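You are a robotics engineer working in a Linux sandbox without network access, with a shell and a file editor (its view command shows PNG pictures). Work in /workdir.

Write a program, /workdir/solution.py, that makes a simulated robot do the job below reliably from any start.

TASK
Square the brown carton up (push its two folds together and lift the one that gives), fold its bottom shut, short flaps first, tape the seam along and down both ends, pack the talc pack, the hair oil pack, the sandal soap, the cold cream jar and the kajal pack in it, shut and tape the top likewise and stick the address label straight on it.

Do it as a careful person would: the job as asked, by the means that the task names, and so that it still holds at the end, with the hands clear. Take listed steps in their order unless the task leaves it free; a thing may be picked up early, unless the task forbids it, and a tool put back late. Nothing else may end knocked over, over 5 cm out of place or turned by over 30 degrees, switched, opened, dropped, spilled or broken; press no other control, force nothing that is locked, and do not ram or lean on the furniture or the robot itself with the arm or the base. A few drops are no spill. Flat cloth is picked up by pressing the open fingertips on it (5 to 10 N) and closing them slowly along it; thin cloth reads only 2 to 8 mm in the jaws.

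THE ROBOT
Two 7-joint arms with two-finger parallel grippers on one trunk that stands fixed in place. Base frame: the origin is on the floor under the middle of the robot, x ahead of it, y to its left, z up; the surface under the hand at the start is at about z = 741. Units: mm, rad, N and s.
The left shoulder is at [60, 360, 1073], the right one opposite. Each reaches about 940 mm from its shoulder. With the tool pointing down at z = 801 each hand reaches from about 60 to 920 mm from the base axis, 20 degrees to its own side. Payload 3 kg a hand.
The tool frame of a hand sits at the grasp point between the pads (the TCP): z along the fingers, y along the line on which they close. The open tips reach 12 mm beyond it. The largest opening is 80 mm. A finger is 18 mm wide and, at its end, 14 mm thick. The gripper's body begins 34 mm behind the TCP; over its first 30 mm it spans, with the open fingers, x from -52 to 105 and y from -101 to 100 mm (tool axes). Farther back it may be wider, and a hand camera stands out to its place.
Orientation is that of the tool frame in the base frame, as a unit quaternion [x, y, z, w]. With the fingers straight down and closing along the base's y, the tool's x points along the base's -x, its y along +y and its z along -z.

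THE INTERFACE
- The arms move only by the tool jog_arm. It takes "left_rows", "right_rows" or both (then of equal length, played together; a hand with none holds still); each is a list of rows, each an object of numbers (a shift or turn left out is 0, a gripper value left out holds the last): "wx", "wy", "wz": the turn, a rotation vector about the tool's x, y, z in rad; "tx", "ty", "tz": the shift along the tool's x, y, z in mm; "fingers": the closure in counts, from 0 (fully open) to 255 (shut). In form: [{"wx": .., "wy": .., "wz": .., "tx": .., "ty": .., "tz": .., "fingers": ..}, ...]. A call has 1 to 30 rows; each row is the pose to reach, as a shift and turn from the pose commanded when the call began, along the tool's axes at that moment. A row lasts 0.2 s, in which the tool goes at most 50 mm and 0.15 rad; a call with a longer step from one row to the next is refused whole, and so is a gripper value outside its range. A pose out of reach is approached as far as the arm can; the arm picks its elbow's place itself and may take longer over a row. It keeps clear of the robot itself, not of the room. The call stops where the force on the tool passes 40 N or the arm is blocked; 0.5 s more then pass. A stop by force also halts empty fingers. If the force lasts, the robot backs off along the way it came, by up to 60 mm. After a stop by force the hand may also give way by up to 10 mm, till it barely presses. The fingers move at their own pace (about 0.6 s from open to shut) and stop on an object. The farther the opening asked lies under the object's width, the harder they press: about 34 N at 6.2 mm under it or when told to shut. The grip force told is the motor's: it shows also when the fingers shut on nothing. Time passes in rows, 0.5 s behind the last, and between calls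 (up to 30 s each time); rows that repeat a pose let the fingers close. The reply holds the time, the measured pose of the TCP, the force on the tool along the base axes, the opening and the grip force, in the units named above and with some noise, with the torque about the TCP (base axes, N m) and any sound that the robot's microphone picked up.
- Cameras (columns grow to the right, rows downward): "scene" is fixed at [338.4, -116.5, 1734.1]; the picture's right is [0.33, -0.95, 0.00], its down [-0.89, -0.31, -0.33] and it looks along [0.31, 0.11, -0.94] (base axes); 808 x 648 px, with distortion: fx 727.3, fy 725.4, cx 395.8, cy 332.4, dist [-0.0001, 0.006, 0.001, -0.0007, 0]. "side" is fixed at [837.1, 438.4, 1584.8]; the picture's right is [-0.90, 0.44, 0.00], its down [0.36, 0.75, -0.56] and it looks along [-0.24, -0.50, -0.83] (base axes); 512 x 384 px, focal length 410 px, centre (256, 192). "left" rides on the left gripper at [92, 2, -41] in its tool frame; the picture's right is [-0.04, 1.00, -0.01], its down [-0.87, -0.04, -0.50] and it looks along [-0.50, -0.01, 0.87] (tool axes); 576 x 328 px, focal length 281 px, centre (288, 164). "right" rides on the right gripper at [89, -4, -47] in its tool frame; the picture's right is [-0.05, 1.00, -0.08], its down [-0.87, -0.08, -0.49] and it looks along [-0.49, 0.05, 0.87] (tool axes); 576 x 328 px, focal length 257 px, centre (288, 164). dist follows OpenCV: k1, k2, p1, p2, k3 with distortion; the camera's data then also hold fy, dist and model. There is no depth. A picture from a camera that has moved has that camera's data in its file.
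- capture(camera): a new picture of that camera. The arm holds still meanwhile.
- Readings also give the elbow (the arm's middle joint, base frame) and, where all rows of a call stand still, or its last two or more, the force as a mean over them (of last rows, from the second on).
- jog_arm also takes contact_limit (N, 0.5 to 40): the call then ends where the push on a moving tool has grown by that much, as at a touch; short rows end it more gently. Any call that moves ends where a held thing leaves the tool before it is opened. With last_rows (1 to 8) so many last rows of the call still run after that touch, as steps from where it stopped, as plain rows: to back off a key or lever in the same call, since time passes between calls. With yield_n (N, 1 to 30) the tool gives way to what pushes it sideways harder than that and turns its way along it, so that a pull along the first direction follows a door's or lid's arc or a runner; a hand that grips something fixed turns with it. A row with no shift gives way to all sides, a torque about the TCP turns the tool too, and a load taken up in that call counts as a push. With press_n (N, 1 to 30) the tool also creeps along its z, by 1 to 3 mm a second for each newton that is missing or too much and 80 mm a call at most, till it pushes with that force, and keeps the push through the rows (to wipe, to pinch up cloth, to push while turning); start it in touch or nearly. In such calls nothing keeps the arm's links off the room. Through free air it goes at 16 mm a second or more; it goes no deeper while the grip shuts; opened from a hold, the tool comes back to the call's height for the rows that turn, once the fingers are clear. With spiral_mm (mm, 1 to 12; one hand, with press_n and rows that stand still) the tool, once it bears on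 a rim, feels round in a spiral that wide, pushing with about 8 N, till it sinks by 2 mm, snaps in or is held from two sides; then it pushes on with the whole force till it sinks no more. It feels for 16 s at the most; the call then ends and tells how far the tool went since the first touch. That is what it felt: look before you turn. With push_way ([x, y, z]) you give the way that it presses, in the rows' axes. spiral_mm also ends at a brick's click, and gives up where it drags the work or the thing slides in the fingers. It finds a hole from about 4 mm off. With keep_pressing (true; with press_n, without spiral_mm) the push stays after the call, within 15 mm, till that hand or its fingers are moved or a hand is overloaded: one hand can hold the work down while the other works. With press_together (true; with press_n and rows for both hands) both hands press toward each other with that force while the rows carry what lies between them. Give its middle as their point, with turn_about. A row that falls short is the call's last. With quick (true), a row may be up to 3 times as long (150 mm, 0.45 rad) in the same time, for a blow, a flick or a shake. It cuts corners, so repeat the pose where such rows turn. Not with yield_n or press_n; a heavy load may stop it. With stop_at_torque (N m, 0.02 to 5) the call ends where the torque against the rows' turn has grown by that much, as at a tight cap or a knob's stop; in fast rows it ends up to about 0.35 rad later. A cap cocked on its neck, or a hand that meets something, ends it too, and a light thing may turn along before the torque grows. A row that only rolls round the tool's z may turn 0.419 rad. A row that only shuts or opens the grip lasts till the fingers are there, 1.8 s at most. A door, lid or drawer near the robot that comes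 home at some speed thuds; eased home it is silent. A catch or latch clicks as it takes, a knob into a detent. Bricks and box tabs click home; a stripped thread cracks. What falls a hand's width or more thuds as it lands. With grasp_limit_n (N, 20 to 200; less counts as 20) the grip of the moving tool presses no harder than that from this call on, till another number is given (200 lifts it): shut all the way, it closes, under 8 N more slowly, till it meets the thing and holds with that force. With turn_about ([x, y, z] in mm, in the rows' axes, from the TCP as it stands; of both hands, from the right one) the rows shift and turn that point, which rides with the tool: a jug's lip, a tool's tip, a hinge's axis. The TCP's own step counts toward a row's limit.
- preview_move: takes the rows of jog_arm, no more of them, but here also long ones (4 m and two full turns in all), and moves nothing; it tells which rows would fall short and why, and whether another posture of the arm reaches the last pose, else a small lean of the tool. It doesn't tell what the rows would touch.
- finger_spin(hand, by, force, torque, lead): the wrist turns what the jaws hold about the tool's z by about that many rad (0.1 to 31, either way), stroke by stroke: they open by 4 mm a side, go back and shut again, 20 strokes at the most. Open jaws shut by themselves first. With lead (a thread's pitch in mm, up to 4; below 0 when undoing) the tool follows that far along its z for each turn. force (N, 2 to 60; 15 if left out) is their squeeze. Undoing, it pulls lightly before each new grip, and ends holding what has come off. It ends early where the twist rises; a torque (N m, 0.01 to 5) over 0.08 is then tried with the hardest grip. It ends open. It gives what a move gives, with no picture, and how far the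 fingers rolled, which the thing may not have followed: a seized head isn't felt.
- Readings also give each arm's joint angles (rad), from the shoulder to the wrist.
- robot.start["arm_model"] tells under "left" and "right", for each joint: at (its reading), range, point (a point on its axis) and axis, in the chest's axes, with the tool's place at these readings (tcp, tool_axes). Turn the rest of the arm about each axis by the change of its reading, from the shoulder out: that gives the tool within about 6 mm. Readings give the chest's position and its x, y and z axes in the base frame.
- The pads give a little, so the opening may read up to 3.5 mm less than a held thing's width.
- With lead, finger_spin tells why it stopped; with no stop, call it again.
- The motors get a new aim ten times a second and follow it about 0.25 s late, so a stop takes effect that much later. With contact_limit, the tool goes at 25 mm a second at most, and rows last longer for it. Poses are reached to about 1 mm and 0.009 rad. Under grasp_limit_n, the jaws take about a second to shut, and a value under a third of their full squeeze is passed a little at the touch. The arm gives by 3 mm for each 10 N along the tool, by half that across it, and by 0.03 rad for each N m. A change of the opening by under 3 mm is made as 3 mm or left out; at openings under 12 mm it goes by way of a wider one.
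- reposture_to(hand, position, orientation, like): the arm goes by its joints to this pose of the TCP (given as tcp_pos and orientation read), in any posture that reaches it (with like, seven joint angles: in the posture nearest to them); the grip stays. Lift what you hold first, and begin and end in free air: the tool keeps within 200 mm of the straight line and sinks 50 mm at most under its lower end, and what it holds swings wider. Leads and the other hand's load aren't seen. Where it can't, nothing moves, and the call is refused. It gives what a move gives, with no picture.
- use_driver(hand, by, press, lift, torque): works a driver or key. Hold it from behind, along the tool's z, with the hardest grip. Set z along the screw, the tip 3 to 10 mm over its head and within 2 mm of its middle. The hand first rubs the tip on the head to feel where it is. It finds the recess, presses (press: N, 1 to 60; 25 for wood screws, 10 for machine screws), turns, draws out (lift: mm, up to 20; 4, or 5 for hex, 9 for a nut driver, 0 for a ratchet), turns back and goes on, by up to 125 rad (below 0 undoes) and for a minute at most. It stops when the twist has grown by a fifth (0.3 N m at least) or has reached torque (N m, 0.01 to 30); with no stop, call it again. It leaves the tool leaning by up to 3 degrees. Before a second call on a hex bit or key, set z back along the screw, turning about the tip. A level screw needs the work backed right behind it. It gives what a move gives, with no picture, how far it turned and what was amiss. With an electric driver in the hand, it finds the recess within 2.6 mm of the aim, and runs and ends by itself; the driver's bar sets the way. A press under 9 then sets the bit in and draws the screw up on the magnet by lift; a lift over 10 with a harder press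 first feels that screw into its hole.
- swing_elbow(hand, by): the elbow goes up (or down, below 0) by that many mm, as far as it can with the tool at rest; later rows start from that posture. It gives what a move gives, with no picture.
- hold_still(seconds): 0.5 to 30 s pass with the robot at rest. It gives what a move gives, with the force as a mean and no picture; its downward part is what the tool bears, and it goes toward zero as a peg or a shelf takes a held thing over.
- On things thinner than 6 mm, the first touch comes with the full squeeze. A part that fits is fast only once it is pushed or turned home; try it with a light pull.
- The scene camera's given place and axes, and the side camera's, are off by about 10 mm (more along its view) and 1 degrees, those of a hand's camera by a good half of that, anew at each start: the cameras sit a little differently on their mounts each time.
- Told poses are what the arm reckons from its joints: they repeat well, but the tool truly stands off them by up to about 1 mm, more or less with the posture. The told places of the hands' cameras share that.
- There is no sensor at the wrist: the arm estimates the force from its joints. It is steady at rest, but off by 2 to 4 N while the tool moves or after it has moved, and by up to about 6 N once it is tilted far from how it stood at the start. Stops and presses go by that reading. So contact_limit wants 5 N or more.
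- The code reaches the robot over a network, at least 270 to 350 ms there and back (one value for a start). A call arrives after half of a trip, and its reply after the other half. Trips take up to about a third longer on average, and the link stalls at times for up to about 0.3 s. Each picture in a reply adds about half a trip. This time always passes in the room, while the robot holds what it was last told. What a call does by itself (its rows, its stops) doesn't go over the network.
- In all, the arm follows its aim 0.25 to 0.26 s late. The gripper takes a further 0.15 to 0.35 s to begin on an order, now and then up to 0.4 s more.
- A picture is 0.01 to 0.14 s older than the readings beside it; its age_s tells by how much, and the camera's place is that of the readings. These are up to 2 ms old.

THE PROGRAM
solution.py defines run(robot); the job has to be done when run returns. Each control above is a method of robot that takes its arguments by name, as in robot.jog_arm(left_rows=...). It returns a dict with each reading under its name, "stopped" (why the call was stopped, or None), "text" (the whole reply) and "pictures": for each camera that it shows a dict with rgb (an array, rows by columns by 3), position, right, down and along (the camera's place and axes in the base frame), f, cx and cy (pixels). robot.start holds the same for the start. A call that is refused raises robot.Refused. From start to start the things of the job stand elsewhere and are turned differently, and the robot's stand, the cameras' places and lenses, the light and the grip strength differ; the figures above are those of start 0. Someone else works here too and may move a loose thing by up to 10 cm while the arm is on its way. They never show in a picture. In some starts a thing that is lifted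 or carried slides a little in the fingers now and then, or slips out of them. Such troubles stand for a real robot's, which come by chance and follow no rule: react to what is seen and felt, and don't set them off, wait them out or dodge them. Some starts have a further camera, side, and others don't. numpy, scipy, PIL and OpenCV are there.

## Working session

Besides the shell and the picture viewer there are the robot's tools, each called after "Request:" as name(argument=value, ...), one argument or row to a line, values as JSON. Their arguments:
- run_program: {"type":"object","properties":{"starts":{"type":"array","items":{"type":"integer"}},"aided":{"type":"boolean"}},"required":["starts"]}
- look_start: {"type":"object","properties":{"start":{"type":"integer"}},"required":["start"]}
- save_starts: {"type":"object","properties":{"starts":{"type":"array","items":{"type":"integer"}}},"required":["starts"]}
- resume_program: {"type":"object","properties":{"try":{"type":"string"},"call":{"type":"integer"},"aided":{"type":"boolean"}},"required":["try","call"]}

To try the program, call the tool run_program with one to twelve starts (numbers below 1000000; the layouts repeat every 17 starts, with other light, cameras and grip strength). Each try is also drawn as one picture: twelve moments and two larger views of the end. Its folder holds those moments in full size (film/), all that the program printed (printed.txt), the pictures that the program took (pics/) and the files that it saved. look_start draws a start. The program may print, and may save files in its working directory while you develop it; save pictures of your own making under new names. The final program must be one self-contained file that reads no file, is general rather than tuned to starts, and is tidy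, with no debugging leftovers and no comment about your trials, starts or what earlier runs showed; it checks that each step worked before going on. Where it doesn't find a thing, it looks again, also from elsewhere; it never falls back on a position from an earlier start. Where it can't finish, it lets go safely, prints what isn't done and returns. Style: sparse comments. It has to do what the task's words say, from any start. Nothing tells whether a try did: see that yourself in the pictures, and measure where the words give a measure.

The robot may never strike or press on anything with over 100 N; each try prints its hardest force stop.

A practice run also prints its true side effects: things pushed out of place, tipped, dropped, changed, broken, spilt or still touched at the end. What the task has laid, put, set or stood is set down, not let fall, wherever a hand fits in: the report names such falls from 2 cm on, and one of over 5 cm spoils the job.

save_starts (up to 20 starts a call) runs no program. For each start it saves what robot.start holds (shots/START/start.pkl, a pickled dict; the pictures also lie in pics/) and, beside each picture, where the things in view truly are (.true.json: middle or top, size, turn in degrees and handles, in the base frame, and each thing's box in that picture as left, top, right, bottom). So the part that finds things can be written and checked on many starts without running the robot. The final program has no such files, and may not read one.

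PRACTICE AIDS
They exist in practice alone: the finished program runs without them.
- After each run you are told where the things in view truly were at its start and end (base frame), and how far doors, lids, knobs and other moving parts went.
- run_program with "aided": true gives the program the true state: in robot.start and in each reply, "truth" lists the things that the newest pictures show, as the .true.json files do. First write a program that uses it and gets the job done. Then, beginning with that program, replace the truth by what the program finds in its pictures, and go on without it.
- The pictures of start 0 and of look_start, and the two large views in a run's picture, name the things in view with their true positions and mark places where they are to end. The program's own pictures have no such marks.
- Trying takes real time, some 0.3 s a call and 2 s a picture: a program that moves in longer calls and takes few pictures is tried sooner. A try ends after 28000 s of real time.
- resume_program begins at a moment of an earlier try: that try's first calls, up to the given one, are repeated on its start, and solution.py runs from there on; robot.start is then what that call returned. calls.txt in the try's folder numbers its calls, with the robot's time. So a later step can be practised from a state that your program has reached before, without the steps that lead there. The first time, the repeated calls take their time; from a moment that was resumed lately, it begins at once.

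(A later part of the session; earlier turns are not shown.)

```bash
cd /workdir && ls && ls runs | tail -20 && wc -l src/*.py solution.py
```

```text
__pycache__
build.sh
col.py
crop.py
dev.py
ed.py
exp
final.py
lg.sh
mont.py
pics
res.sh
runs
shots
solution.py
src
start0
v
104_start416
104_start417
105_start414
106_start414
107_start414
108_start414
109_start407
110_start188
111_start510
111_start511
111_start512
111_start513
111_start514
111_start515
111_start516
111_start517
111_start518
111_start519
111_start520
111_start521
   107 src/a_base.py
    88 src/a_kin.py
   179 src/b_arms.py
   213 src/c_cam.py
    52 src/d_shapes.py
   264 src/e_carton.py
   192 src/f_tape.py
   242 src/g_goods.py
   264 src/h_eyes.py
   214 src/i_job.py
  1810 solution.py
  3625 total
```

```bash
cd /workdir && cat src/i_job.py && cat src/g_goods.py
```

```text
# ---------------------------------------------------------------- the job

LABEL_PLACE = flat_pose(33, 0, UPRIGHT, -90)


def label_hold(frame, x, z, tilt):
    return frame @ pose((x, 0, z), rot(EY, tilt) @ aim(EX, EY)) @ pose((0, 0, -12))


class Job:
    def __init__(self, robot):
        self.arms = Arms(robot)
        self.eyes = Eyes(self.arms)
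        self.carton, self.gun, self.goods = (part(self.arms, self.eyes) for part in (Carton, Gun, Goods))
        self.label = self.bench = None
        self.attempt, self.amiss = 0, []

    def turned(self, yaw):
        """The carton's place when its seam points at the robot."""
        x, y, z = self.bench[:3, 3]
        return flat_pose(315 + x / 2, y, z, yaw)

    def survey(self):
        eyes = self.eyes
        self.label, self.gun.G, self.carton.K = eyes.survey(30 * self.attempt)
        self.gun.home, self.arms.high = self.gun.G, eyes.table + 315
        y = next((y for y in range(-280, -200, 5) if eyes.on_table([(790, y - 410)], 35)), -200)
        x = next((x for x in range(660, 680, 5) if eyes.on_table([(x, y)], 92)), 680)
        self.bench, self.gun.park = flat_pose(x, y, eyes.table, 8), flat_pose(650, y - 410, eyes.table + HANDLE_Z, 5)

    def park_gun(self):
        self.gun.shift(self.gun.park)

    def square(self):
        carton, bench = self.carton, self.bench
        flat = bench @ pose((0, -40, 0))
        room = [Block(bench, (270, 500, 100))] + self.goods.plan.foresee(carton_blocks(bench))
        self.goods.make_room([Block(blend(carton.K, flat, s), (256, 378, 14)) for s in np.linspace(0.15, 1, 7)], room)
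        self.arms.rest("left")
        carton.drag(flat)
        self.goods.make_room(room, [])
        self.arms.rest("left")
        carton.drag(flat)
        carton.square(bench @ pose((0, -120, 0)))
        if carton.see_lying() < 55:
            raise Failed("the carton's walls don't stay up")

    def stand(self):
        self.carton.stand(self.bench)
        self.carton.see()

    def shut(self):
        if self.attempt:
            self.carton.see()
        self.gun.laid = 0
        self.carton.shut()
        self.carton.see()
        if min(self.carton.flaps[::2]) < 30:
            raise Failed("the long flaps don't stay folded")

    def slide(self, goal):
        if self.attempt:
            self.carton.see()
        if not close(self.carton.K, goal, 10, 0.08):
            self.carton.slide(goal)
            self.carton.see()

    def tape(self):
        carton = self.carton
        if self.attempt:
            self.park_gun()
        if self.gun.laid < STRIP:
            self.slide(self.turned(52))
            self.gun.tape(carton.K @ pose((0, 0, carton.top)))
        carton.flaps = np.full(4, 90.0)
        carton.see(camera=-EZ)
        if min(carton.flaps[::2]) < 65:
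            self.gun.laid = 0
            raise Failed("the tape doesn't hold the flaps")

    def turn_over(self):
        self.slide(self.turned(85))
        self.carton.turn_over(self.turned(92))
        self.carton.see()

    def spread_long(self):
        self.carton.spread(short=False)
        self.carton.see(camera=-EZ)
        self.carton.K, self.carton.flaps = self.carton.K @ flat_pose(0, 0, 0, 180), np.roll(self.carton.flaps, 2)

    def haul(self, aside=0):
        goal = self.bench @ pose((0, -aside, 0))
        if self.attempt:
            self.carton.see(camera=-EZ)
        for _ in range(3):
            if close(self.carton.K, goal, 30, 0.22):
                return
            self.arms.rest("left")
            self.carton.haul(goal)
            self.carton.see(camera=-EZ)
        raise Failed("the open carton doesn't follow the hand")

    def spread_short(self):
        self.carton.spread(short=True)
        self.carton.see(camera=-EZ)

    def pack(self, name):
        self.goods.plan.later = self.goods.plan
        if self.attempt:
            self.carton.see(camera=-EZ)
        elif name == SOAP:
            self.goods.widen(self.carton.K)
        try:
            self.goods.pack(name, self.carton, *BEDS[name])
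        except Beyond:
            self.haul(150)
            self.goods.pack(name, self.carton, *BEDS[name])
        except Unseen:
            over = any(np.linalg.norm(place - self.carton.K[:2, 3]) < 260 for place in self.arms.slips)
            if self.arms.taken or not over or not self.eyes.packed(name, self.carton.K):
                raise
            del self.eyes.goods[name]

    def unspread(self):
        self.haul()
        for side, bend in ((1, 47), (-1, 42)):
            self.carton.see(["right"], -EZ)
            self.carton.unspread(side, self.bench, bend)
        self.carton.see()

    def lay_label(self):
        arms, carton = self.arms, self.carton
        self.slide(shifted(self.turned(82), 40 * EY))
        L = self.label = self.eyes.label(self.label)
        peel = [label_hold(L, x, z, 33) for x, z in ((-80, 4), (-45, 4), (-43, 10), (-41, 22), (-45, 45), (-70, 80), (-90, 130))]
        arms.bring("left", peel, 24)
        arms.go({"left": peel[0]}, step=25)
        arms.go({"left": peel[1]}, step=5)
        arms.grip("left", 0, grasp_limit_n=20)
        arms.go({"left": peel[2:]}, step=6)
        carton.see(["right"])
        arms.rest("right")
        goal = carton.K @ LABEL_PLACE
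        lay = [label_hold(goal, *p) for p in ((-15, 110, 35), (-14, 76, 35), (-15, 68, 36), (-22, 56, 42), (-29, 42, 50), (-34, 28, 57),
                                              (-35, 24, 58), (-50, 24, 58), (-75, 24, 58))]
        arms.bring("left", lay, step=25, turn=0.08)
        arms.go({"left": lay[0]}, step=20)
        arms.go({"left": lay[1:7]}, step=3, turn=0.04)
        arms.grip("left", 16)
        arms.go({"left": lay[7:]}, step=4)
        arms.go({"left": shifted(lay[-1], 60 * EZ)}, step=15)
        arms.rest("left")

    def stick_label(self):
        stuck = self.eyes.stuck_label(self.carton.K @ LABEL_PLACE) if self.attempt else None
        if stuck is None:
            self.lay_label()
            stuck = self.eyes.stuck_label(self.carton.K @ LABEL_PLACE)
        if stuck is None:
            raise Failed("the label isn't seen on the carton")
        if not close(stuck, self.carton.K @ LABEL_PLACE, 30, 0.09):
            self.amiss.append("get the label straight")
        self.label = stuck

    def smooth_label(self):
        arms = self.arms
        presses = [self.label @ pose((x, 0, 12), DOWN) for x in (0, 22, 44, -22, -44)]
        arms.bring("right", presses, 30)
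        for press in presses:
            arms.go({"right": shifted(press, 8 * EZ)}, step=25)
            arms.move({"right": shifted(press, -9 * EZ)}, step=3, contact_limit=7)
            arms.go({"right": shifted(press, 8 * EZ)})

    def put_gun_back(self):
        self.arms.rest("left")
        self.gun.shift(self.gun.home)
        self.arms.rest("right")

    def steps(self):
        packing = [(f"pack the {name}", lambda name=name: self.pack(name)) for name in GOODS]
        return [("look over the table", self.survey), ("lay the tape gun aside", self.park_gun),
                ("square the carton up", self.square), ("stand it bottom up", self.stand), ("fold the bottom shut", self.shut),
                ("tape the bottom", self.tape), ("turn the carton over", self.turn_over),
                ("spread the long flaps", self.spread_long), ("turn the carton round", self.haul),
                ("spread the short flaps", self.spread_short), *packing, ("raise the long flaps", self.unspread),
                ("fold the top shut", self.shut), ("tape the top", self.tape), ("stick the label on", self.stick_label),
                ("press the label down", self.smooth_label), ("put the tape gun back", self.put_gun_back)]

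    def manage(self, what, step):
        self.arms.slips.clear()
        for self.attempt in range(4):
            try:
                step()
                return True
            except (Failed, self.arms.robot.Refused) as trouble:
                print(f"Trying to {what}: {trouble}.")
            try:
                self.arms.let_go()
            except (Failed, self.arms.robot.Refused) as trouble:
                print(f"Letting go: {trouble}.")
        return False

    def run(self):
        steps = self.steps()
        while steps and self.manage(*steps[0]):
            del steps[0]
        self.amiss += [what for what, _ in steps]
        print("Not done: " + "; ".join(self.amiss) + "." if self.amiss else "The parcel is packed, taped and labelled.")


def run(robot):
    Job(robot).run()


# ---------------------------------------------------------------- the goods

BEDS = {TALC: ((8, -36, 58), -20), OIL: ((8, 33, 62), 18), SOAP: ((8, 5, 47), 0), JAR: ((10, 6, 66), 2), KAJAL: ((8, -53, 74), -22)}
PACKING = [(22, 0)]
SHIFTING = [(0, 0), (16, 0), (32, 0), (44, 0), (0, 13), (0, -13), (24, 13), (24, -13)]
FARTHEST = 880.0


def hold_on(size, yaw, lean, roll=0):
    """The tool in a thing's frame, closing across it and leaning back from the camera's side."""
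    height = max(size[2] - 2 - 6 * bool(roll), 17.0 + (size[1] / 2 + 22) * abs(sin(roll)))
    ahead = max(lean - 22, 0) / 2 * (size[0] > 1.2 * size[1])
    return flat_pose(0, 0, 0, yaw) @ pose((ahead, 0, height), rot(EX, roll) @ rot(EY, -lean) @ aim(-EZ, EX))


class Planner:
    """Finds how a hand gets at a good among the other loose and the fixed things."""

    def __init__(self, arms, on_table, loose, fixed):
        self.arms, self.on_table, self.loose, self.fixed = arms, on_table, loose, fixed
        self.later = self

    def foresee(self, carton):
        """Plans with the carton as it will stand, and returns room round the goods that it would shut off."""
        self.later, room = Planner(self.arms, self.on_table, self.loose, {**self.fixed, "carton": carton}), []
        for name, thing in self.loose.items():
            alone = Planner(self.arms, self.on_table, {name: thing}, self.later.fixed)
            beyond = np.linalg.norm((thing.T[:3, 3] - self.arms.chain["left"].shoulder)[:2]) > 872 and thing.T[1, 3] < 70
            if beyond and not alone.holds(name, thing.T, HANDS, SHIFTING, 9):
                room.append(Block(pose(thing.T[:3, 3] - 80 * EY), (120, 200, 100)))
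        return room

    def others(self, name):
        return [b for n, b in self.loose.items() if n != name] + sum(self.fixed.values(), [])

    def holds(self, name, T, hands, slants, slack=0.0):
        """The hands and holds that reach the thing within slack of T and keep clear of all else, the easiest first."""
        size, others, found = self.loose[name].size, [b.grown(slack) for b in self.others(name)], []
        for hand, (lean, roll), yaw in product(hands, slants, range(0, 360, 20 if name == JAR else 180)):
            chain, tool = self.arms.chain[hand], T @ hold_on(size, yaw, lean, roll)
            if chain.span(tool) < 702 - 1.5 * slack:
                room = clearance(outline(chain, tool, size[1] + 16), others)
                if room >= 3:
                    cost = max(chain.span(tool), 620) / 10 + lean / 10 + abs(roll) / 3 - min(room, 15)
                    found.append((cost, hand, (yaw, lean, roll)))
        return [f[1:] for f in sorted(found)]

    def packing_hold(self, name, T, slack=0.0):
        holds = (hold_on(self.loose[name].size, *how) for _, how in self.holds(name, T, ["right"], PACKING, slack))
        return next((hold for hold in holds if self.arms.reaches("right", [T @ hold], 0.05 + slack / 60)), None)

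    def spots(self, name, barred, apart):
        """Free places for the thing, the nearest first."""
        thing, others = self.loose[name], self.others(name)
        places = sorted(product(range(520, 880, 20), range(-100, 400, 20)), key=lambda p: np.hypot(*(p - thing.T[:2, 3])))
        for (x, y), yaw in product(places, (0,) if name == JAR else (25, 0, 45, -25, -60)):
            spot = Block(flat_pose(x, y, thing.T[2, 3], yaw), thing.size)
            points = spot.footprint()
            if (points[:, 0].max() < FARTHEST and self.on_table(points) and clearance(points, barred) > 12
                    and clearance(points, others) > apart):
                yield spot.T

    def shift(self, name, barred):
        """A hand, its holds and a place; unless it only has to leave the barred room, one that it can be packed from."""
        thing, others = self.loose[name], self.others(name)
        holds = [(hand, hold_on(thing.size, *how), hold_on(thing.size, *how[:2]))
                 for hand, how in self.holds(name, thing.T, HANDS, SHIFTING)[:8]]
        holds = [h for h in holds if self.arms.reaches(h[0], [thing.T @ h[1]])]
        for choosy, apart in product((True, False) if barred else (True,), (30, 12) if holds else ()):
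            for spot in self.spots(name, barred, apart):
                if choosy and self.later.packing_hold(name, spot, 5) is None:
                    continue
                turns = [spot @ flat_pose(0, 0, 0, yaw) for yaw in range(0, 360, 30 if name == JAR else 180)]
                for (hand, hold, down), T in product(holds, sorted(turns, key=lambda T: gap(T, thing.T)[1])):
                    chain = self.arms.chain[hand]
                    if (chain.span(T @ down) < 685 and clearance(outline(chain, T @ down, thing.size[1] + 16), others) > 7
                            and gap(T, thing.T)[1] < 2.6 and self.arms.reaches(hand, [thing.T @ hold, T @ down])):
                        return hand, hold, down, T
        return None

    def touches(self, name):
        """Hands, poses and openings that put one pad's edge on the thing's top; a bare fingertip's edge has no grip."""
        thing, found = self.loose[name], []
        for roll, yaw, side, lean, within in product((14, 21, 28), range(0, 360, 15), (1, -1), (0, 10, -10, 20, -20), (24, 17, 11)):
            opening = min(40.0, (thing.size[2] - 4) / sin(roll) - 18)
            edge = min(thing.size[:2] / 2 / (np.abs(rot(EZ, yaw * (name != JAR))[:2, 0]) + 1e-6))
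            hold = (flat_pose(0, 0, thing.size[2], yaw) @ pose((edge - within, 0, 0), rot(EY, roll) @ aim(-EZ, side * EY))
                    @ pose(R=rot(EY, lean)) @ pose((8 * np.sign(lean), side * opening / 2, -12)))
            for hand, chain in self.arms.chain.items():
                if chain.span(thing.T @ hold) < 704:
                    rest = outline(chain, thing.T @ hold, opening, [side])
                    room = min(clearance(rest, self.others(name) + [thing]), rest[:, 2].min() - thing.T[2, 3])
                    if room > 3:
                        found.append((roll / 4 + lean ** 2 / 40 - within / 2 - min(room, 8), yaw, hand, hold, opening))
        return [f[1:] for f in sorted(found, key=lambda f: f[0])]

    def draw(self, name):
        """A touch, and a place that it draws the thing to and where that can be gripped."""
        thing, others, touches = self.loose[name], self.others(name), self.touches(name)
        least, far = min(clearance(thing.footprint(), others), 9) - 1, max(thing.footprint()[:, 0].max(), FARTHEST)
        for grips in ((["right"], PACKING), (HANDS, SHIFTING[:3]), (HANDS, SHIFTING)):
            for distance, course in product(range(20, 170, 15), range(0, 360, 15)):
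                way = [shifted(thing.T, d * rot(EZ, course)[:, 0]) for d in np.linspace(0, distance, 6)]
                swept = [Block(T, thing.size).footprint() for T in way]
                if (swept[-1][:, 0].max() > far or clearance(np.vstack(swept), others) < least
                        or not self.on_table(way[-1][None, :3, 3]) or not self.holds(name, way[-1], *grips, 9)):
                    continue
                for yaw, hand, hold, opening in touches:
                    if (abs(wrap(heading(thing.T[:, 0]) + yaw - course)) < 50
                            and all(clearance(outline(self.arms.chain[hand], T @ hold, opening), others) > 3 for T in way)
                            and self.arms.reaches(hand, [way[0] @ hold, way[-1] @ hold])):
                        return hand, hold, opening, way[-1]
        return None


class Goods:
    def __init__(self, arms, eyes):
        self.arms, self.eyes, self.loose = arms, eyes, eyes.goods
        self.plan = Planner(arms, eyes.on_table, eyes.goods, eyes.fixed)

    def hover(self, name, hand, hold, then, opening):
        """Looks at the thing from just before that hold; False if it isn't where it was."""
        arms, was = self.arms, self.loose[name]
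        arms.rest(HANDS[hand == "left"])
        before = was.T @ pose((0, 0, 60)) @ hold @ pose((0, 0, -60))

        def approach():
            arms.bring(hand, [before, was.T @ hold] + then, opening)
            arms.go({hand: before})

        approach()
        if not close(was.T, self.eyes.good(name, hand).T, 8, 0.15):
            return False
        if gap(arms.cmd[hand], before)[0] > 1:
            arms.rest(HANDS[hand == "left"])
            approach()
        return True

    def pick(self, name, hand, hold, then):
        arms = self.arms
        if not self.hover(name, hand, hold, then, self.loose[name].size[1] + 16):
            return False
        thing = self.loose[name]
        arms.go({hand: shifted(thing.T @ hold, 45 * EZ)}, step=25)
        arms.go({hand: thing.T @ hold}, step=5, contact_limit=8)
        arms.take(hand, thing.size[1], 20)
        arms.go({hand: shifted(thing.T @ hold, 12 * EZ)}, step=3)
        return True

    def shift(self, name, hand, hold, down, spot):
        arms = self.arms
        if self.pick(name, hand, hold, [spot @ down]):
            thing = self.loose[name]
            for height in range(12, 220, 14):
                way = [shifted(blend(thing.T, spot, s), height * EZ) for s in np.linspace(0, 1, 16)]
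                swept = [outline(arms.chain[hand], T @ H, thing.size[1]) for T in way for H in (hold, down)]
                if clearance(np.vstack(swept + [Block(T, thing.size).footprint() for T in way]), self.plan.others(name)) > 10:
                    break
            arms.go({hand: [way[0] @ hold, way[-1] @ down]}, step=20, turn=0.09)
            arms.set_down(hand, spot @ down)
            self.loose[name] = Block(spot, thing.size)

    def draw(self, name, hand, hold, opening, spot):
        arms = self.arms
        if self.hover(name, hand, hold, [spot @ hold], opening):
            thing = self.loose[name]
            arms.go({hand: shifted(thing.T @ hold, 30 * EZ)}, step=20)
            if arms.move({hand: shifted(thing.T @ hold, -7 * EZ)}, step=2, contact_limit=5):
                arms.move({hand: shifted(arms.cmd[hand], spot[:3, 3] - thing.T[:3, 3])}, step=5, press_n=6,
                          push_way=(-arms.cmd[hand][2, :3]).tolist())
                print('   drawn to', spot[:2, 3])  # DEBUG
            arms.go({hand: shifted(arms.cmd[hand], 60 * EZ) @ pose((0, 0, -60))}, step=20)
            self.loose[name] = Block(spot, thing.size)
            self.eyes.good(name, hand)

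    def move(self, name, barred):
        plan = self.plan.shift(name, barred)
        if plan:
            self.shift(name, *plan)
        elif not self.plan.holds(name, self.loose[name].T, HANDS, SHIFTING[:1], 9):
            plan = self.plan.draw(name)
            if plan:
                self.draw(name, *plan)
        return bool(plan)

    def ease(self, name, barred):
        """One step toward having the thing where it is wanted: moves it, or else a neighbour."""
        thing = self.loose[name]
        if self.move(name, barred):
            return
        around = Block(pose(thing.T[:3, 3] - 50 * EX), (300, 230, 100))
        for other in sorted(set(self.loose) - {name}, key=lambda n: gap(self.loose[n].T, thing.T)[0]):
            if clearance(self.loose[other].footprint(), [around]) < 0 and self.move(other, barred + [around]):
                return
        raise Beyond(f"no hand gets at the {name}")

    def make_room(self, zone, barred):
        for _ in range(14):
            inside = [n for n, b in self.loose.items() if clearance(b.footprint(), zone) < 0]
            if not inside:
                return
            self.ease(max(inside, key=lambda n: bool(self.plan.holds(n, self.loose[n].T, HANDS, SHIFTING))), zone + barred)
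        raise Failed("the goods can't be moved off the place for the carton")

    def pack(self, name, carton, place, roll):
        """Lays the thing across the carton; the hand, which barely fits, rolls to reach toward an end."""
        arms = self.arms
        inside = pose(place, rot(EX, roll) @ rot(EY, -PACKING[0][0]) @ aim(-EZ, EX))
        for _ in range(10):
            if name not in self.loose:
                return
            hold = self.plan.packing_hold(name, self.loose[name].T)
            if hold is None:
                self.ease(name, [])
            elif self.pick(name, "right", hold, []):
                thing = self.loose[name]
                arms.bring("right", [carton.K @ inside], step=22, turn=0.09)
                arms.go({"right": shifted(carton.K @ inside, 170 * EZ)}, step=22)
                held = Block(arms.cmd["right"] @ inv(hold), thing.size).grown(4)
                carton.locate([self.eyes.snap("right")], [corners(held)])
                K, goal = carton.K, carton.K @ inside
                arms.go({"right": shifted(goal, 85 * EZ)}, step=22)
                arms.move({"right": goal}, step=5, contact_limit=12)
                print('   placed', name, round(gap(arms.cmd['right'], goal)[0]), arms.force('right'))  # DEBUG
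                del self.loose[name]
                arms.grip("right", arms.width("right") + 8)
                arms.go({"right": shifted(arms.cmd["right"], 14 * K[:3, :3] @ rot(EX, roll)[:, 2])}, step=4)
                arms.go({"right": shifted(arms.cmd["right"], 170 * EZ)}, step=20)
        raise Failed(f"the {name} can't be picked up")

    def widen(self, K):
        """Opens the fingers between the packs, to make a bed for the next."""
        arms = self.arms
        low = K @ pose((8, 5, 47), rot(EY, -22) @ aim(-EZ, EX))
        arms.bring("right", [low], 0)
        arms.go({"right": shifted(low, 90 * EZ)}, step=25)
        arms.move({"right": low}, step=5, contact_limit=12)
        arms.go({"right": [arms.cmd["right"]] * 12}, opening=np.linspace(15, 68, 12))
        arms.grip("right", 55)
        arms.go({"right": shifted(low, 180 * EZ)}, step=20)
```

```bash
cd /workdir && cat src/h_eyes.py && ls runs/111_start511 && cat runs/111_start511/printed.txt && wc -l runs/111_start511/calls.txt && ls runs/111_start511/pics | wc -l
```

```text
# ---------------------------------------------------------------- seeing

SIZES = {TALC: (105, 52, 30), OIL: (108, 36, 36), SOAP: (78, 50, 27), JAR: (50, 50, 34), KAJAL: (85, 24, 20)}
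FEEDER_TOP = 75.0
SURVEY = {"left": ((660, 230, 0, 38), (660, -10, -10, 38), (690, 300, -90, 55), (640, -60, -70, 55), (600, 150, 180, 0)),
          "right": ((660, -620, 0, 38), (660, -300, 0, 38), (660, -20, 5, 38), (640, -150, 80, 55), (690, -450, 90, 55),
                    (620, -520, 180, 0))}


def pack_shape(length, width, height):
    return [cuboid(length / 2, width / 2, (0, height))]


def lid_shape(_, width, height):
    return [drum(0, 0, width / 2, (0.68 * height, height))]


def label_shape(wider):
    return [cuboid(57 + wider, 38 + wider, (0,))]


def gun_shape(wider):
    return [cuboid((-60 - wider, 68 + wider), 11 + wider, (16.5, 41.5)), drum(130, 26, 36 + wider, (53.5,))]


def flipped_gun_shape(wider):
    hub = drum(130, -26, 36 + wider, (56,))
    return [cuboid((-60 - wider, 36), 11 + wider, (7, 32)), hub[hub[:, 1] < -40]]


def flat_shape(wider):
    boards = ((124, -182, 38, 9), (120, 30, 182, 5), (124, -32, 182, 0), (120, -182, -30, 3), (46, -185, 0, 7), (46, -9, 185, 2))
    return [cuboid(x + wider, (right - wider, left + wider), (z, z + 4)) for x, right, left, z in boards]


def lying_shape(angle):
    lean = np.array([EX, EY, (0, -cos(angle), sin(angle))])
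    return [np.vstack([cuboid(124, END - 7, SIDE), cuboid(120, END, SIDE - 7)]) @ lean + SIDE * sin(angle) * EZ]


def standing_shape(top, shear, *flaps):
    """The flaps' angles go round from the one at +x, a long one."""
    parts = [np.vstack([cuboid(SIDE, END - 5, (0, top - 2)), cuboid(SIDE - 5, END, (4, top - 6))])]
    for k, angle in enumerate(flaps):
        half, width, crease = (END, SIDE, top - 6) if k % 2 else (SIDE, END, top - 2)
        parts.append(apply(flat_pose(0, 0, crease, 90 * k) @ pose((half - 2, 0, 0), rot(EY, -angle)), cuboid(2, width - 7, (0, FLAP))))
    return [part + part[:, :1] * sin(shear) * EY for part in parts]


def corners(block):
    return apply(block.T, pack_shape(*block.size)[0])


def place_of(T):
    return (*T[:3, 3], heading(T[:, 0]))


def peaks(image, count):
    tops = np.argwhere(image == ndimage.maximum_filter(image, 15))
    return sorted(map(tuple, tops), key=image.__getitem__, reverse=True)[:count]


class Eyes:
    """Finds things with the hands' cameras and keeps where they are."""

    def __init__(self, arms):
        self.arms, self.table = arms, TABLE
        self.goods, self.fixed = {}, {}
        self.offset, self.tone = dict.fromkeys(HANDS, np.eye(4)), dict.fromkeys(HANDS, 0.0)
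        self.colours = {hand: dict(COLOURS) for hand in HANDS}
        self.rim = self.top = None

    def snap(self, hand):
        arms = self.arms
        view = View(arms.call("capture", camera=hand)["pictures"][hand], hand)
        view.T, view.log, view.colours = view.T @ self.offset[hand], view.log - self.tone[hand], self.colours[hand]
        fingers = [apply(arms.measured(hand), finger(side, arms.width(hand))) for side in (1, -1)]
        view.clear = view.cover(fingers, 14) == 0
        return view

    def look(self, hand, target, distance, R=DOWN):
        """A picture from above and that far off, with the hand tilted from R about its y."""
        arms = self.arms
        ahead = unit(np.cross(R[:, 1], EZ))
        side = np.sign(ahead @ R @ (-0.5, 0, 0.87))
        shoulder = arms.chain[hand].shoulder[:2]
        out = (target - side * distance * ahead)[:2] - shoulder
        T = pose((*(shoulder + out * min(1, 660 / np.linalg.norm(out))), arms.high + 30), aim(-EZ, -ahead))
        for _ in range(4):
            x, y, z = apply(inv(T), target) - (90, 0, -44)
            T = T @ pose(R=rot(EY, deg(np.arctan2(x, z)) + 30) @ rot(EX, -0.2 * deg(np.arctan2(y, z))))
        arms.bring(hand, [T], 80)
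        return self.snap(hand)

    def overview(self, hand, x, y, yaw, lean):
        self.arms.bring(hand, [flat_pose(x, y, self.arms.high, yaw) @ pose(R=rot(EY, -lean) @ aim(-EZ, EX))], 80)
        return self.snap(hand)

    def look_round(self, aside=0):
        views = []
        self.arms.rest("right")
        for hand, stops in SURVEY.items():
            views += [self.overview(hand, x - aside / 2, y + aside, yaw, lean) for x, y, yaw, lean in stops]
            self.arms.rest(hand)
        return views

    def grid(self, height):
        return np.stack(np.meshgrid(np.arange(430, 1000, 4), np.arange(-960, 540, 4), self.table + height, indexing="ij"), -1)[:, :, 0]

    def adjust(self, views):
        """Calibrates the cameras' places and colours, and finds the table's top."""
        offset = calibrate(views)
        for hand in HANDS:
            own = [view for view in views if view.hand == hand]
            colours = np.vstack([sample(view.log, view.project(self.grid(0)[40:115, 45:315])).reshape(-1, 3) for view in own])
            colours = colours[colours.max(1) > np.nanmedian(colours[:, 1]) - 0.6]
            warmth = colours[:, 0] - colours[:, 2]
            tone = np.median(colours[abs(warmth - np.percentile(warmth, 35)) < 0.08], 0)
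            self.offset[hand], self.tone[hand] = self.offset[hand] @ offset[hand], self.tone[hand] + tone
            for view in own:
                view.T, view.log = view.T @ offset[hand], view.log - tone
        patches = ndimage.label(ndimage.binary_opening(Fit(views, "table", None).plan(self.grid(0)) > 0.5, iterations=3))[0]
        top = np.isin(patches, patches[45:115, 75:310]) & (patches > 0)
        self.rim = cv2.convexHull(self.grid(0)[top][:, :2].astype(np.float32))
        self.top = cv2.fillConvexPoly(np.zeros(top.shape), cv2.convexHull(np.argwhere(top)[:, ::-1]), 1)

    def on_table(self, points, margin=12):
        return all(cv2.pointPolygonTest(self.rim, (float(p[0]), float(p[1])), True) > margin for p in points)

    def others(self, name):
        blocks = {**{n: [b] for n, b in self.goods.items()}, **self.fixed}
        return [corners(b) for n in blocks if n != name for b in blocks[n]]

    def spots(self, fit, height, radius, count=3):
        grid = self.grid(height)
        plan = fit.plan(grid) * ndimage.binary_erosion(self.top, iterations=5)
        stands_out = ndimage.gaussian_filter(plan, radius / 4) - 0.5 * ndimage.gaussian_filter(plan, radius / 2)
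        return [grid[spot][:2] for spot in peaks(stands_out, count)]

    def accept(self, what, fits, least):
        numbers, quality = max(fits, key=lambda fit: fit[1])
        if quality < least:
            raise Unseen(f"the {what} isn't seen")
        return flat_pose(*numbers[:4]), numbers[4:]

    def find_label(self, views, near=None):
        """The label on its feeder; without near, also the table's height, from the feeder's."""
        fit, grid = Fit(views, "label", label_shape), self.grid(FEEDER_TOP)
        plan, nearby = fit.plan(grid, 0.6), lattice((-100, 100), (-100, 100), (0, 0), 4)
        matches, yaws = [], range(-40, 41, 5)
        for yaw in yaws:
            x, y, _ = (nearby @ rot(EZ, yaw)).T
            label = (abs(x) < 55) & (abs(y) < 36)
            frame = (abs(x - 26) < 54) & (abs(y) < 54) & ((x > 59) | (abs(y) > 40))
            matches.append(cv2.filter2D(np.log(plan + 0.1), -1, (label / label.sum() - frame / frame.sum()).reshape(51, 51).T))
        matches = np.array(matches) * self.top * (near is None or np.linalg.norm(grid - near[:3, 3], axis=-1) < 130)
        guesses = [np.array([*grid[spot], yaws[matches[:, spot[0], spot[1]].argmax()], 0.4]) for spot in peaks(matches.max(0), 4)]
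        spread = np.array([10, 10, 8 * (near is None), 8, 0.7])
        L = self.accept("address label", [fit.refine(guess, guess, spread) for guess in guesses], 0.5)[0]
        self.table = L[2, 3] - FEEDER_TOP
        self.fixed["feeder"] = [Block(L @ pose((26, 0, -FEEDER_TOP)), (118, 120, FEEDER_TOP)),
                                Block(L @ pose((0, 0, -FEEDER_TOP)), (118, 80, FEEDER_TOP + 2))]
        return L

    def find_gun(self, views):
        """Its frame, and whether it lies with its plate up."""
        def fits(shape, height, radius, marks):
            fit = Fit(views, "red", shape, self.others("gun"))
            return [fit.best([(*(spot - rot(EZ, yaw)[:2, :2] @ mark), self.table, yaw, 0) for yaw in range(0, 360, 4) for mark in marks],
                             (6, 6, 0, 3, 0.7)) for spot in self.spots(fit, height, radius)]

        found = fits(gun_shape, 53, 25, [(130, 26)])
        flipped = max(quality for _, quality in found) < 0.6
        if flipped:
            found = fits(flipped_gun_shape, 25, 14, [(-35, 0), (-12, 0), (11, 0)])
        G = self.accept("tape gun", found, 0.65 if flipped else 0.6)[0] @ pose((0, 0, HANDLE_Z))
        self.fixed["gun"] = gun_blocks(G)
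        return G, flipped

    def find_flat(self, views):
        fit = Fit(views, "card", flat_shape, self.others("carton"))
        guesses = [(*spot, self.table, yaw, 0) for spot in self.spots(fit, 8, 90) for yaw in range(-60, 61, 10)]
        F = self.accept("flat carton", [fit.best(guesses, (20, 20, 0, 6, 0.7))], 0.5)[0]
        self.fixed["carton"] = [Block(F, (252, 374, 14))]
        return F

    def find_good(self, name, views, near=None):
        """Near where it was and as large, or else anywhere on the table, lying on either long face."""
        fit, boxy = Fit(views, name, pack_shape if name != JAR else lid_shape, self.others(name)), name != JAR
        length, width, height = SIZES[name]
        if near:
            fits = [fit.best([(*place_of(near.T), *near.size)], (10, 10, 0, 12 * boxy, boxy, 1, 0.5))]
        else:
            fits = [fit.best([(*spot, self.table, yaw, *size) for yaw in range(0, 1 + 160 * boxy, 20)],
                             (8, 8, 0, 12 * boxy, *(0.06 * np.multiply(size, (boxy, 1, 1)))))
                    for spot in self.spots(fit, 0.7 * height, width / 2.5)
                    for size in [(length, width, height), (length, height, width)][:1 + (name in (TALC, SOAP))]]
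        T, size = self.accept(name, fits, 0.55)
        self.goods[name] = Block(T, size if boxy else size[[1, 1, 2]])
        return self.goods[name]

    def survey(self, aside):
        views = self.look_round(aside)
        self.adjust(views)
        self.goods.clear()
        self.fixed.clear()
        found = self.find_label(views), self.find_gun(views)[0]
        for name in GOODS:
            self.find_good(name, views)
        F = self.find_flat(views)
        for hand in HANDS:
            card = apply(F, lattice((-100, 100), (-160, 160), (9, 9)))[None]
            logs = np.hstack([sample(view.log, view.project(card)) for view in views if view.hand == hand])
            self.colours[hand]["card"] = colour_of(np.nanmedian(logs[0], 0))
        return (*found, F)

    def insist(self, find, views):
        try:
            return find(views)
        except Unseen:
            return find(self.look_round())

    def good(self, name, hand):
        try:
            return self.find_good(name, [self.snap(hand)], self.goods[name])
        except Unseen:
            views = [self.look(hand, self.goods[name].T[:3, 3], 150, rot(EZ, yaw) @ DOWN) for yaw in (-35, 35)]
            return self.insist(lambda views: self.find_good(name, views), views)

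    def packed(self, name, K):
        """Whether the good's colour shows inside the open carton."""
        view = self.overview("right", K[0, 3] - 60, K[1, 3], heading(K[:, 0]), 30)
        plan = Fit([view], name, None).plan(apply(K, lattice((-60, 60), (-96, 96), (45, 45), 4)).reshape(49, 31, 3))
        return ndimage.gaussian_filter(plan, 2.5, mode="constant").max() > 0.38

    def flat(self, near):
        return self.insist(self.find_flat, [self.look("right", near[:3, 3], 70)])

    def gun(self, near):
        return self.insist(self.find_gun, [self.look("right", apply(near, (60, 10, 0)), 50)])

    def label(self, near):
        x, y = near[:2, 3]
        return self.insist(lambda views: self.find_label(views, near), [self.overview("left", x - 150, y, heading(near[:, 0]), 45)])

    def stuck_label(self, near):
        guess = np.array([*place_of(near), 0.4])
        for distance in (60, -40, 160):
            fit = Fit([self.look("right", near[:3, 3], distance, rot(EZ, guess[3]) @ DOWN)], "label", label_shape)
            fits = [fit.refine(guess + (x, y, 0, 0, 0), guess, np.array([20, 20, 0, 10, 0.7])) for x, y in product((-9, 0, 9), repeat=2)]
            if max(quality for _, quality in fits) >= 0.6:
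                return self.accept("label on the carton", fits, 0.6)[0]
        return None

    def carton(self, views, near, shape, measures, spread, hidden=()):
        """The carton's frame and measures; it is looked for within a hand's width of near."""
        fit = Fit(views, "card", shape, self.others("carton") + list(hidden))
        fits = [fit.best([(*place_of(near), *measures)], (15, 15, 0, 6, *spread))]
        if fits[0][1] < 0.7:
            tries = product((-80, -40, 0, 40, 80), (-80, -40, 0, 40, 80), range(-60, 61, 20))
            fits.append(fit.best([(*place_of(near @ flat_pose(x, y, 0, yaw)), *measures) for x, y, yaw in tries], (15, 15, 0, 6, *spread), 4))
        return self.accept("carton", fits, 0.5)
calls.txt
film
film.png
pics
printed.txt
solution.py
Trying to square the carton up: the goods can't be moved off the place for the carton.
Trying to square the carton up: the goods can't be moved off the place for the carton.
Trying to square the carton up: the goods can't be moved off the place for the carton.
Trying to square the carton up: the goods can't be moved off the place for the carton.
Not done: square the carton up; stand it bottom up; fold the bottom shut; tape the bottom; turn the carton over; spread the long flaps; turn the carton round; spread the short flaps; pack the talc pack; pack the hair oil pack; pack the sandal soap; pack the cold cream jar; pack the kajal pack; raise the long flaps; fold the top shut; tape the top; stick the label on; press the label down; put the tape gun back.
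586 runs/111_start511/calls.txt
268
```

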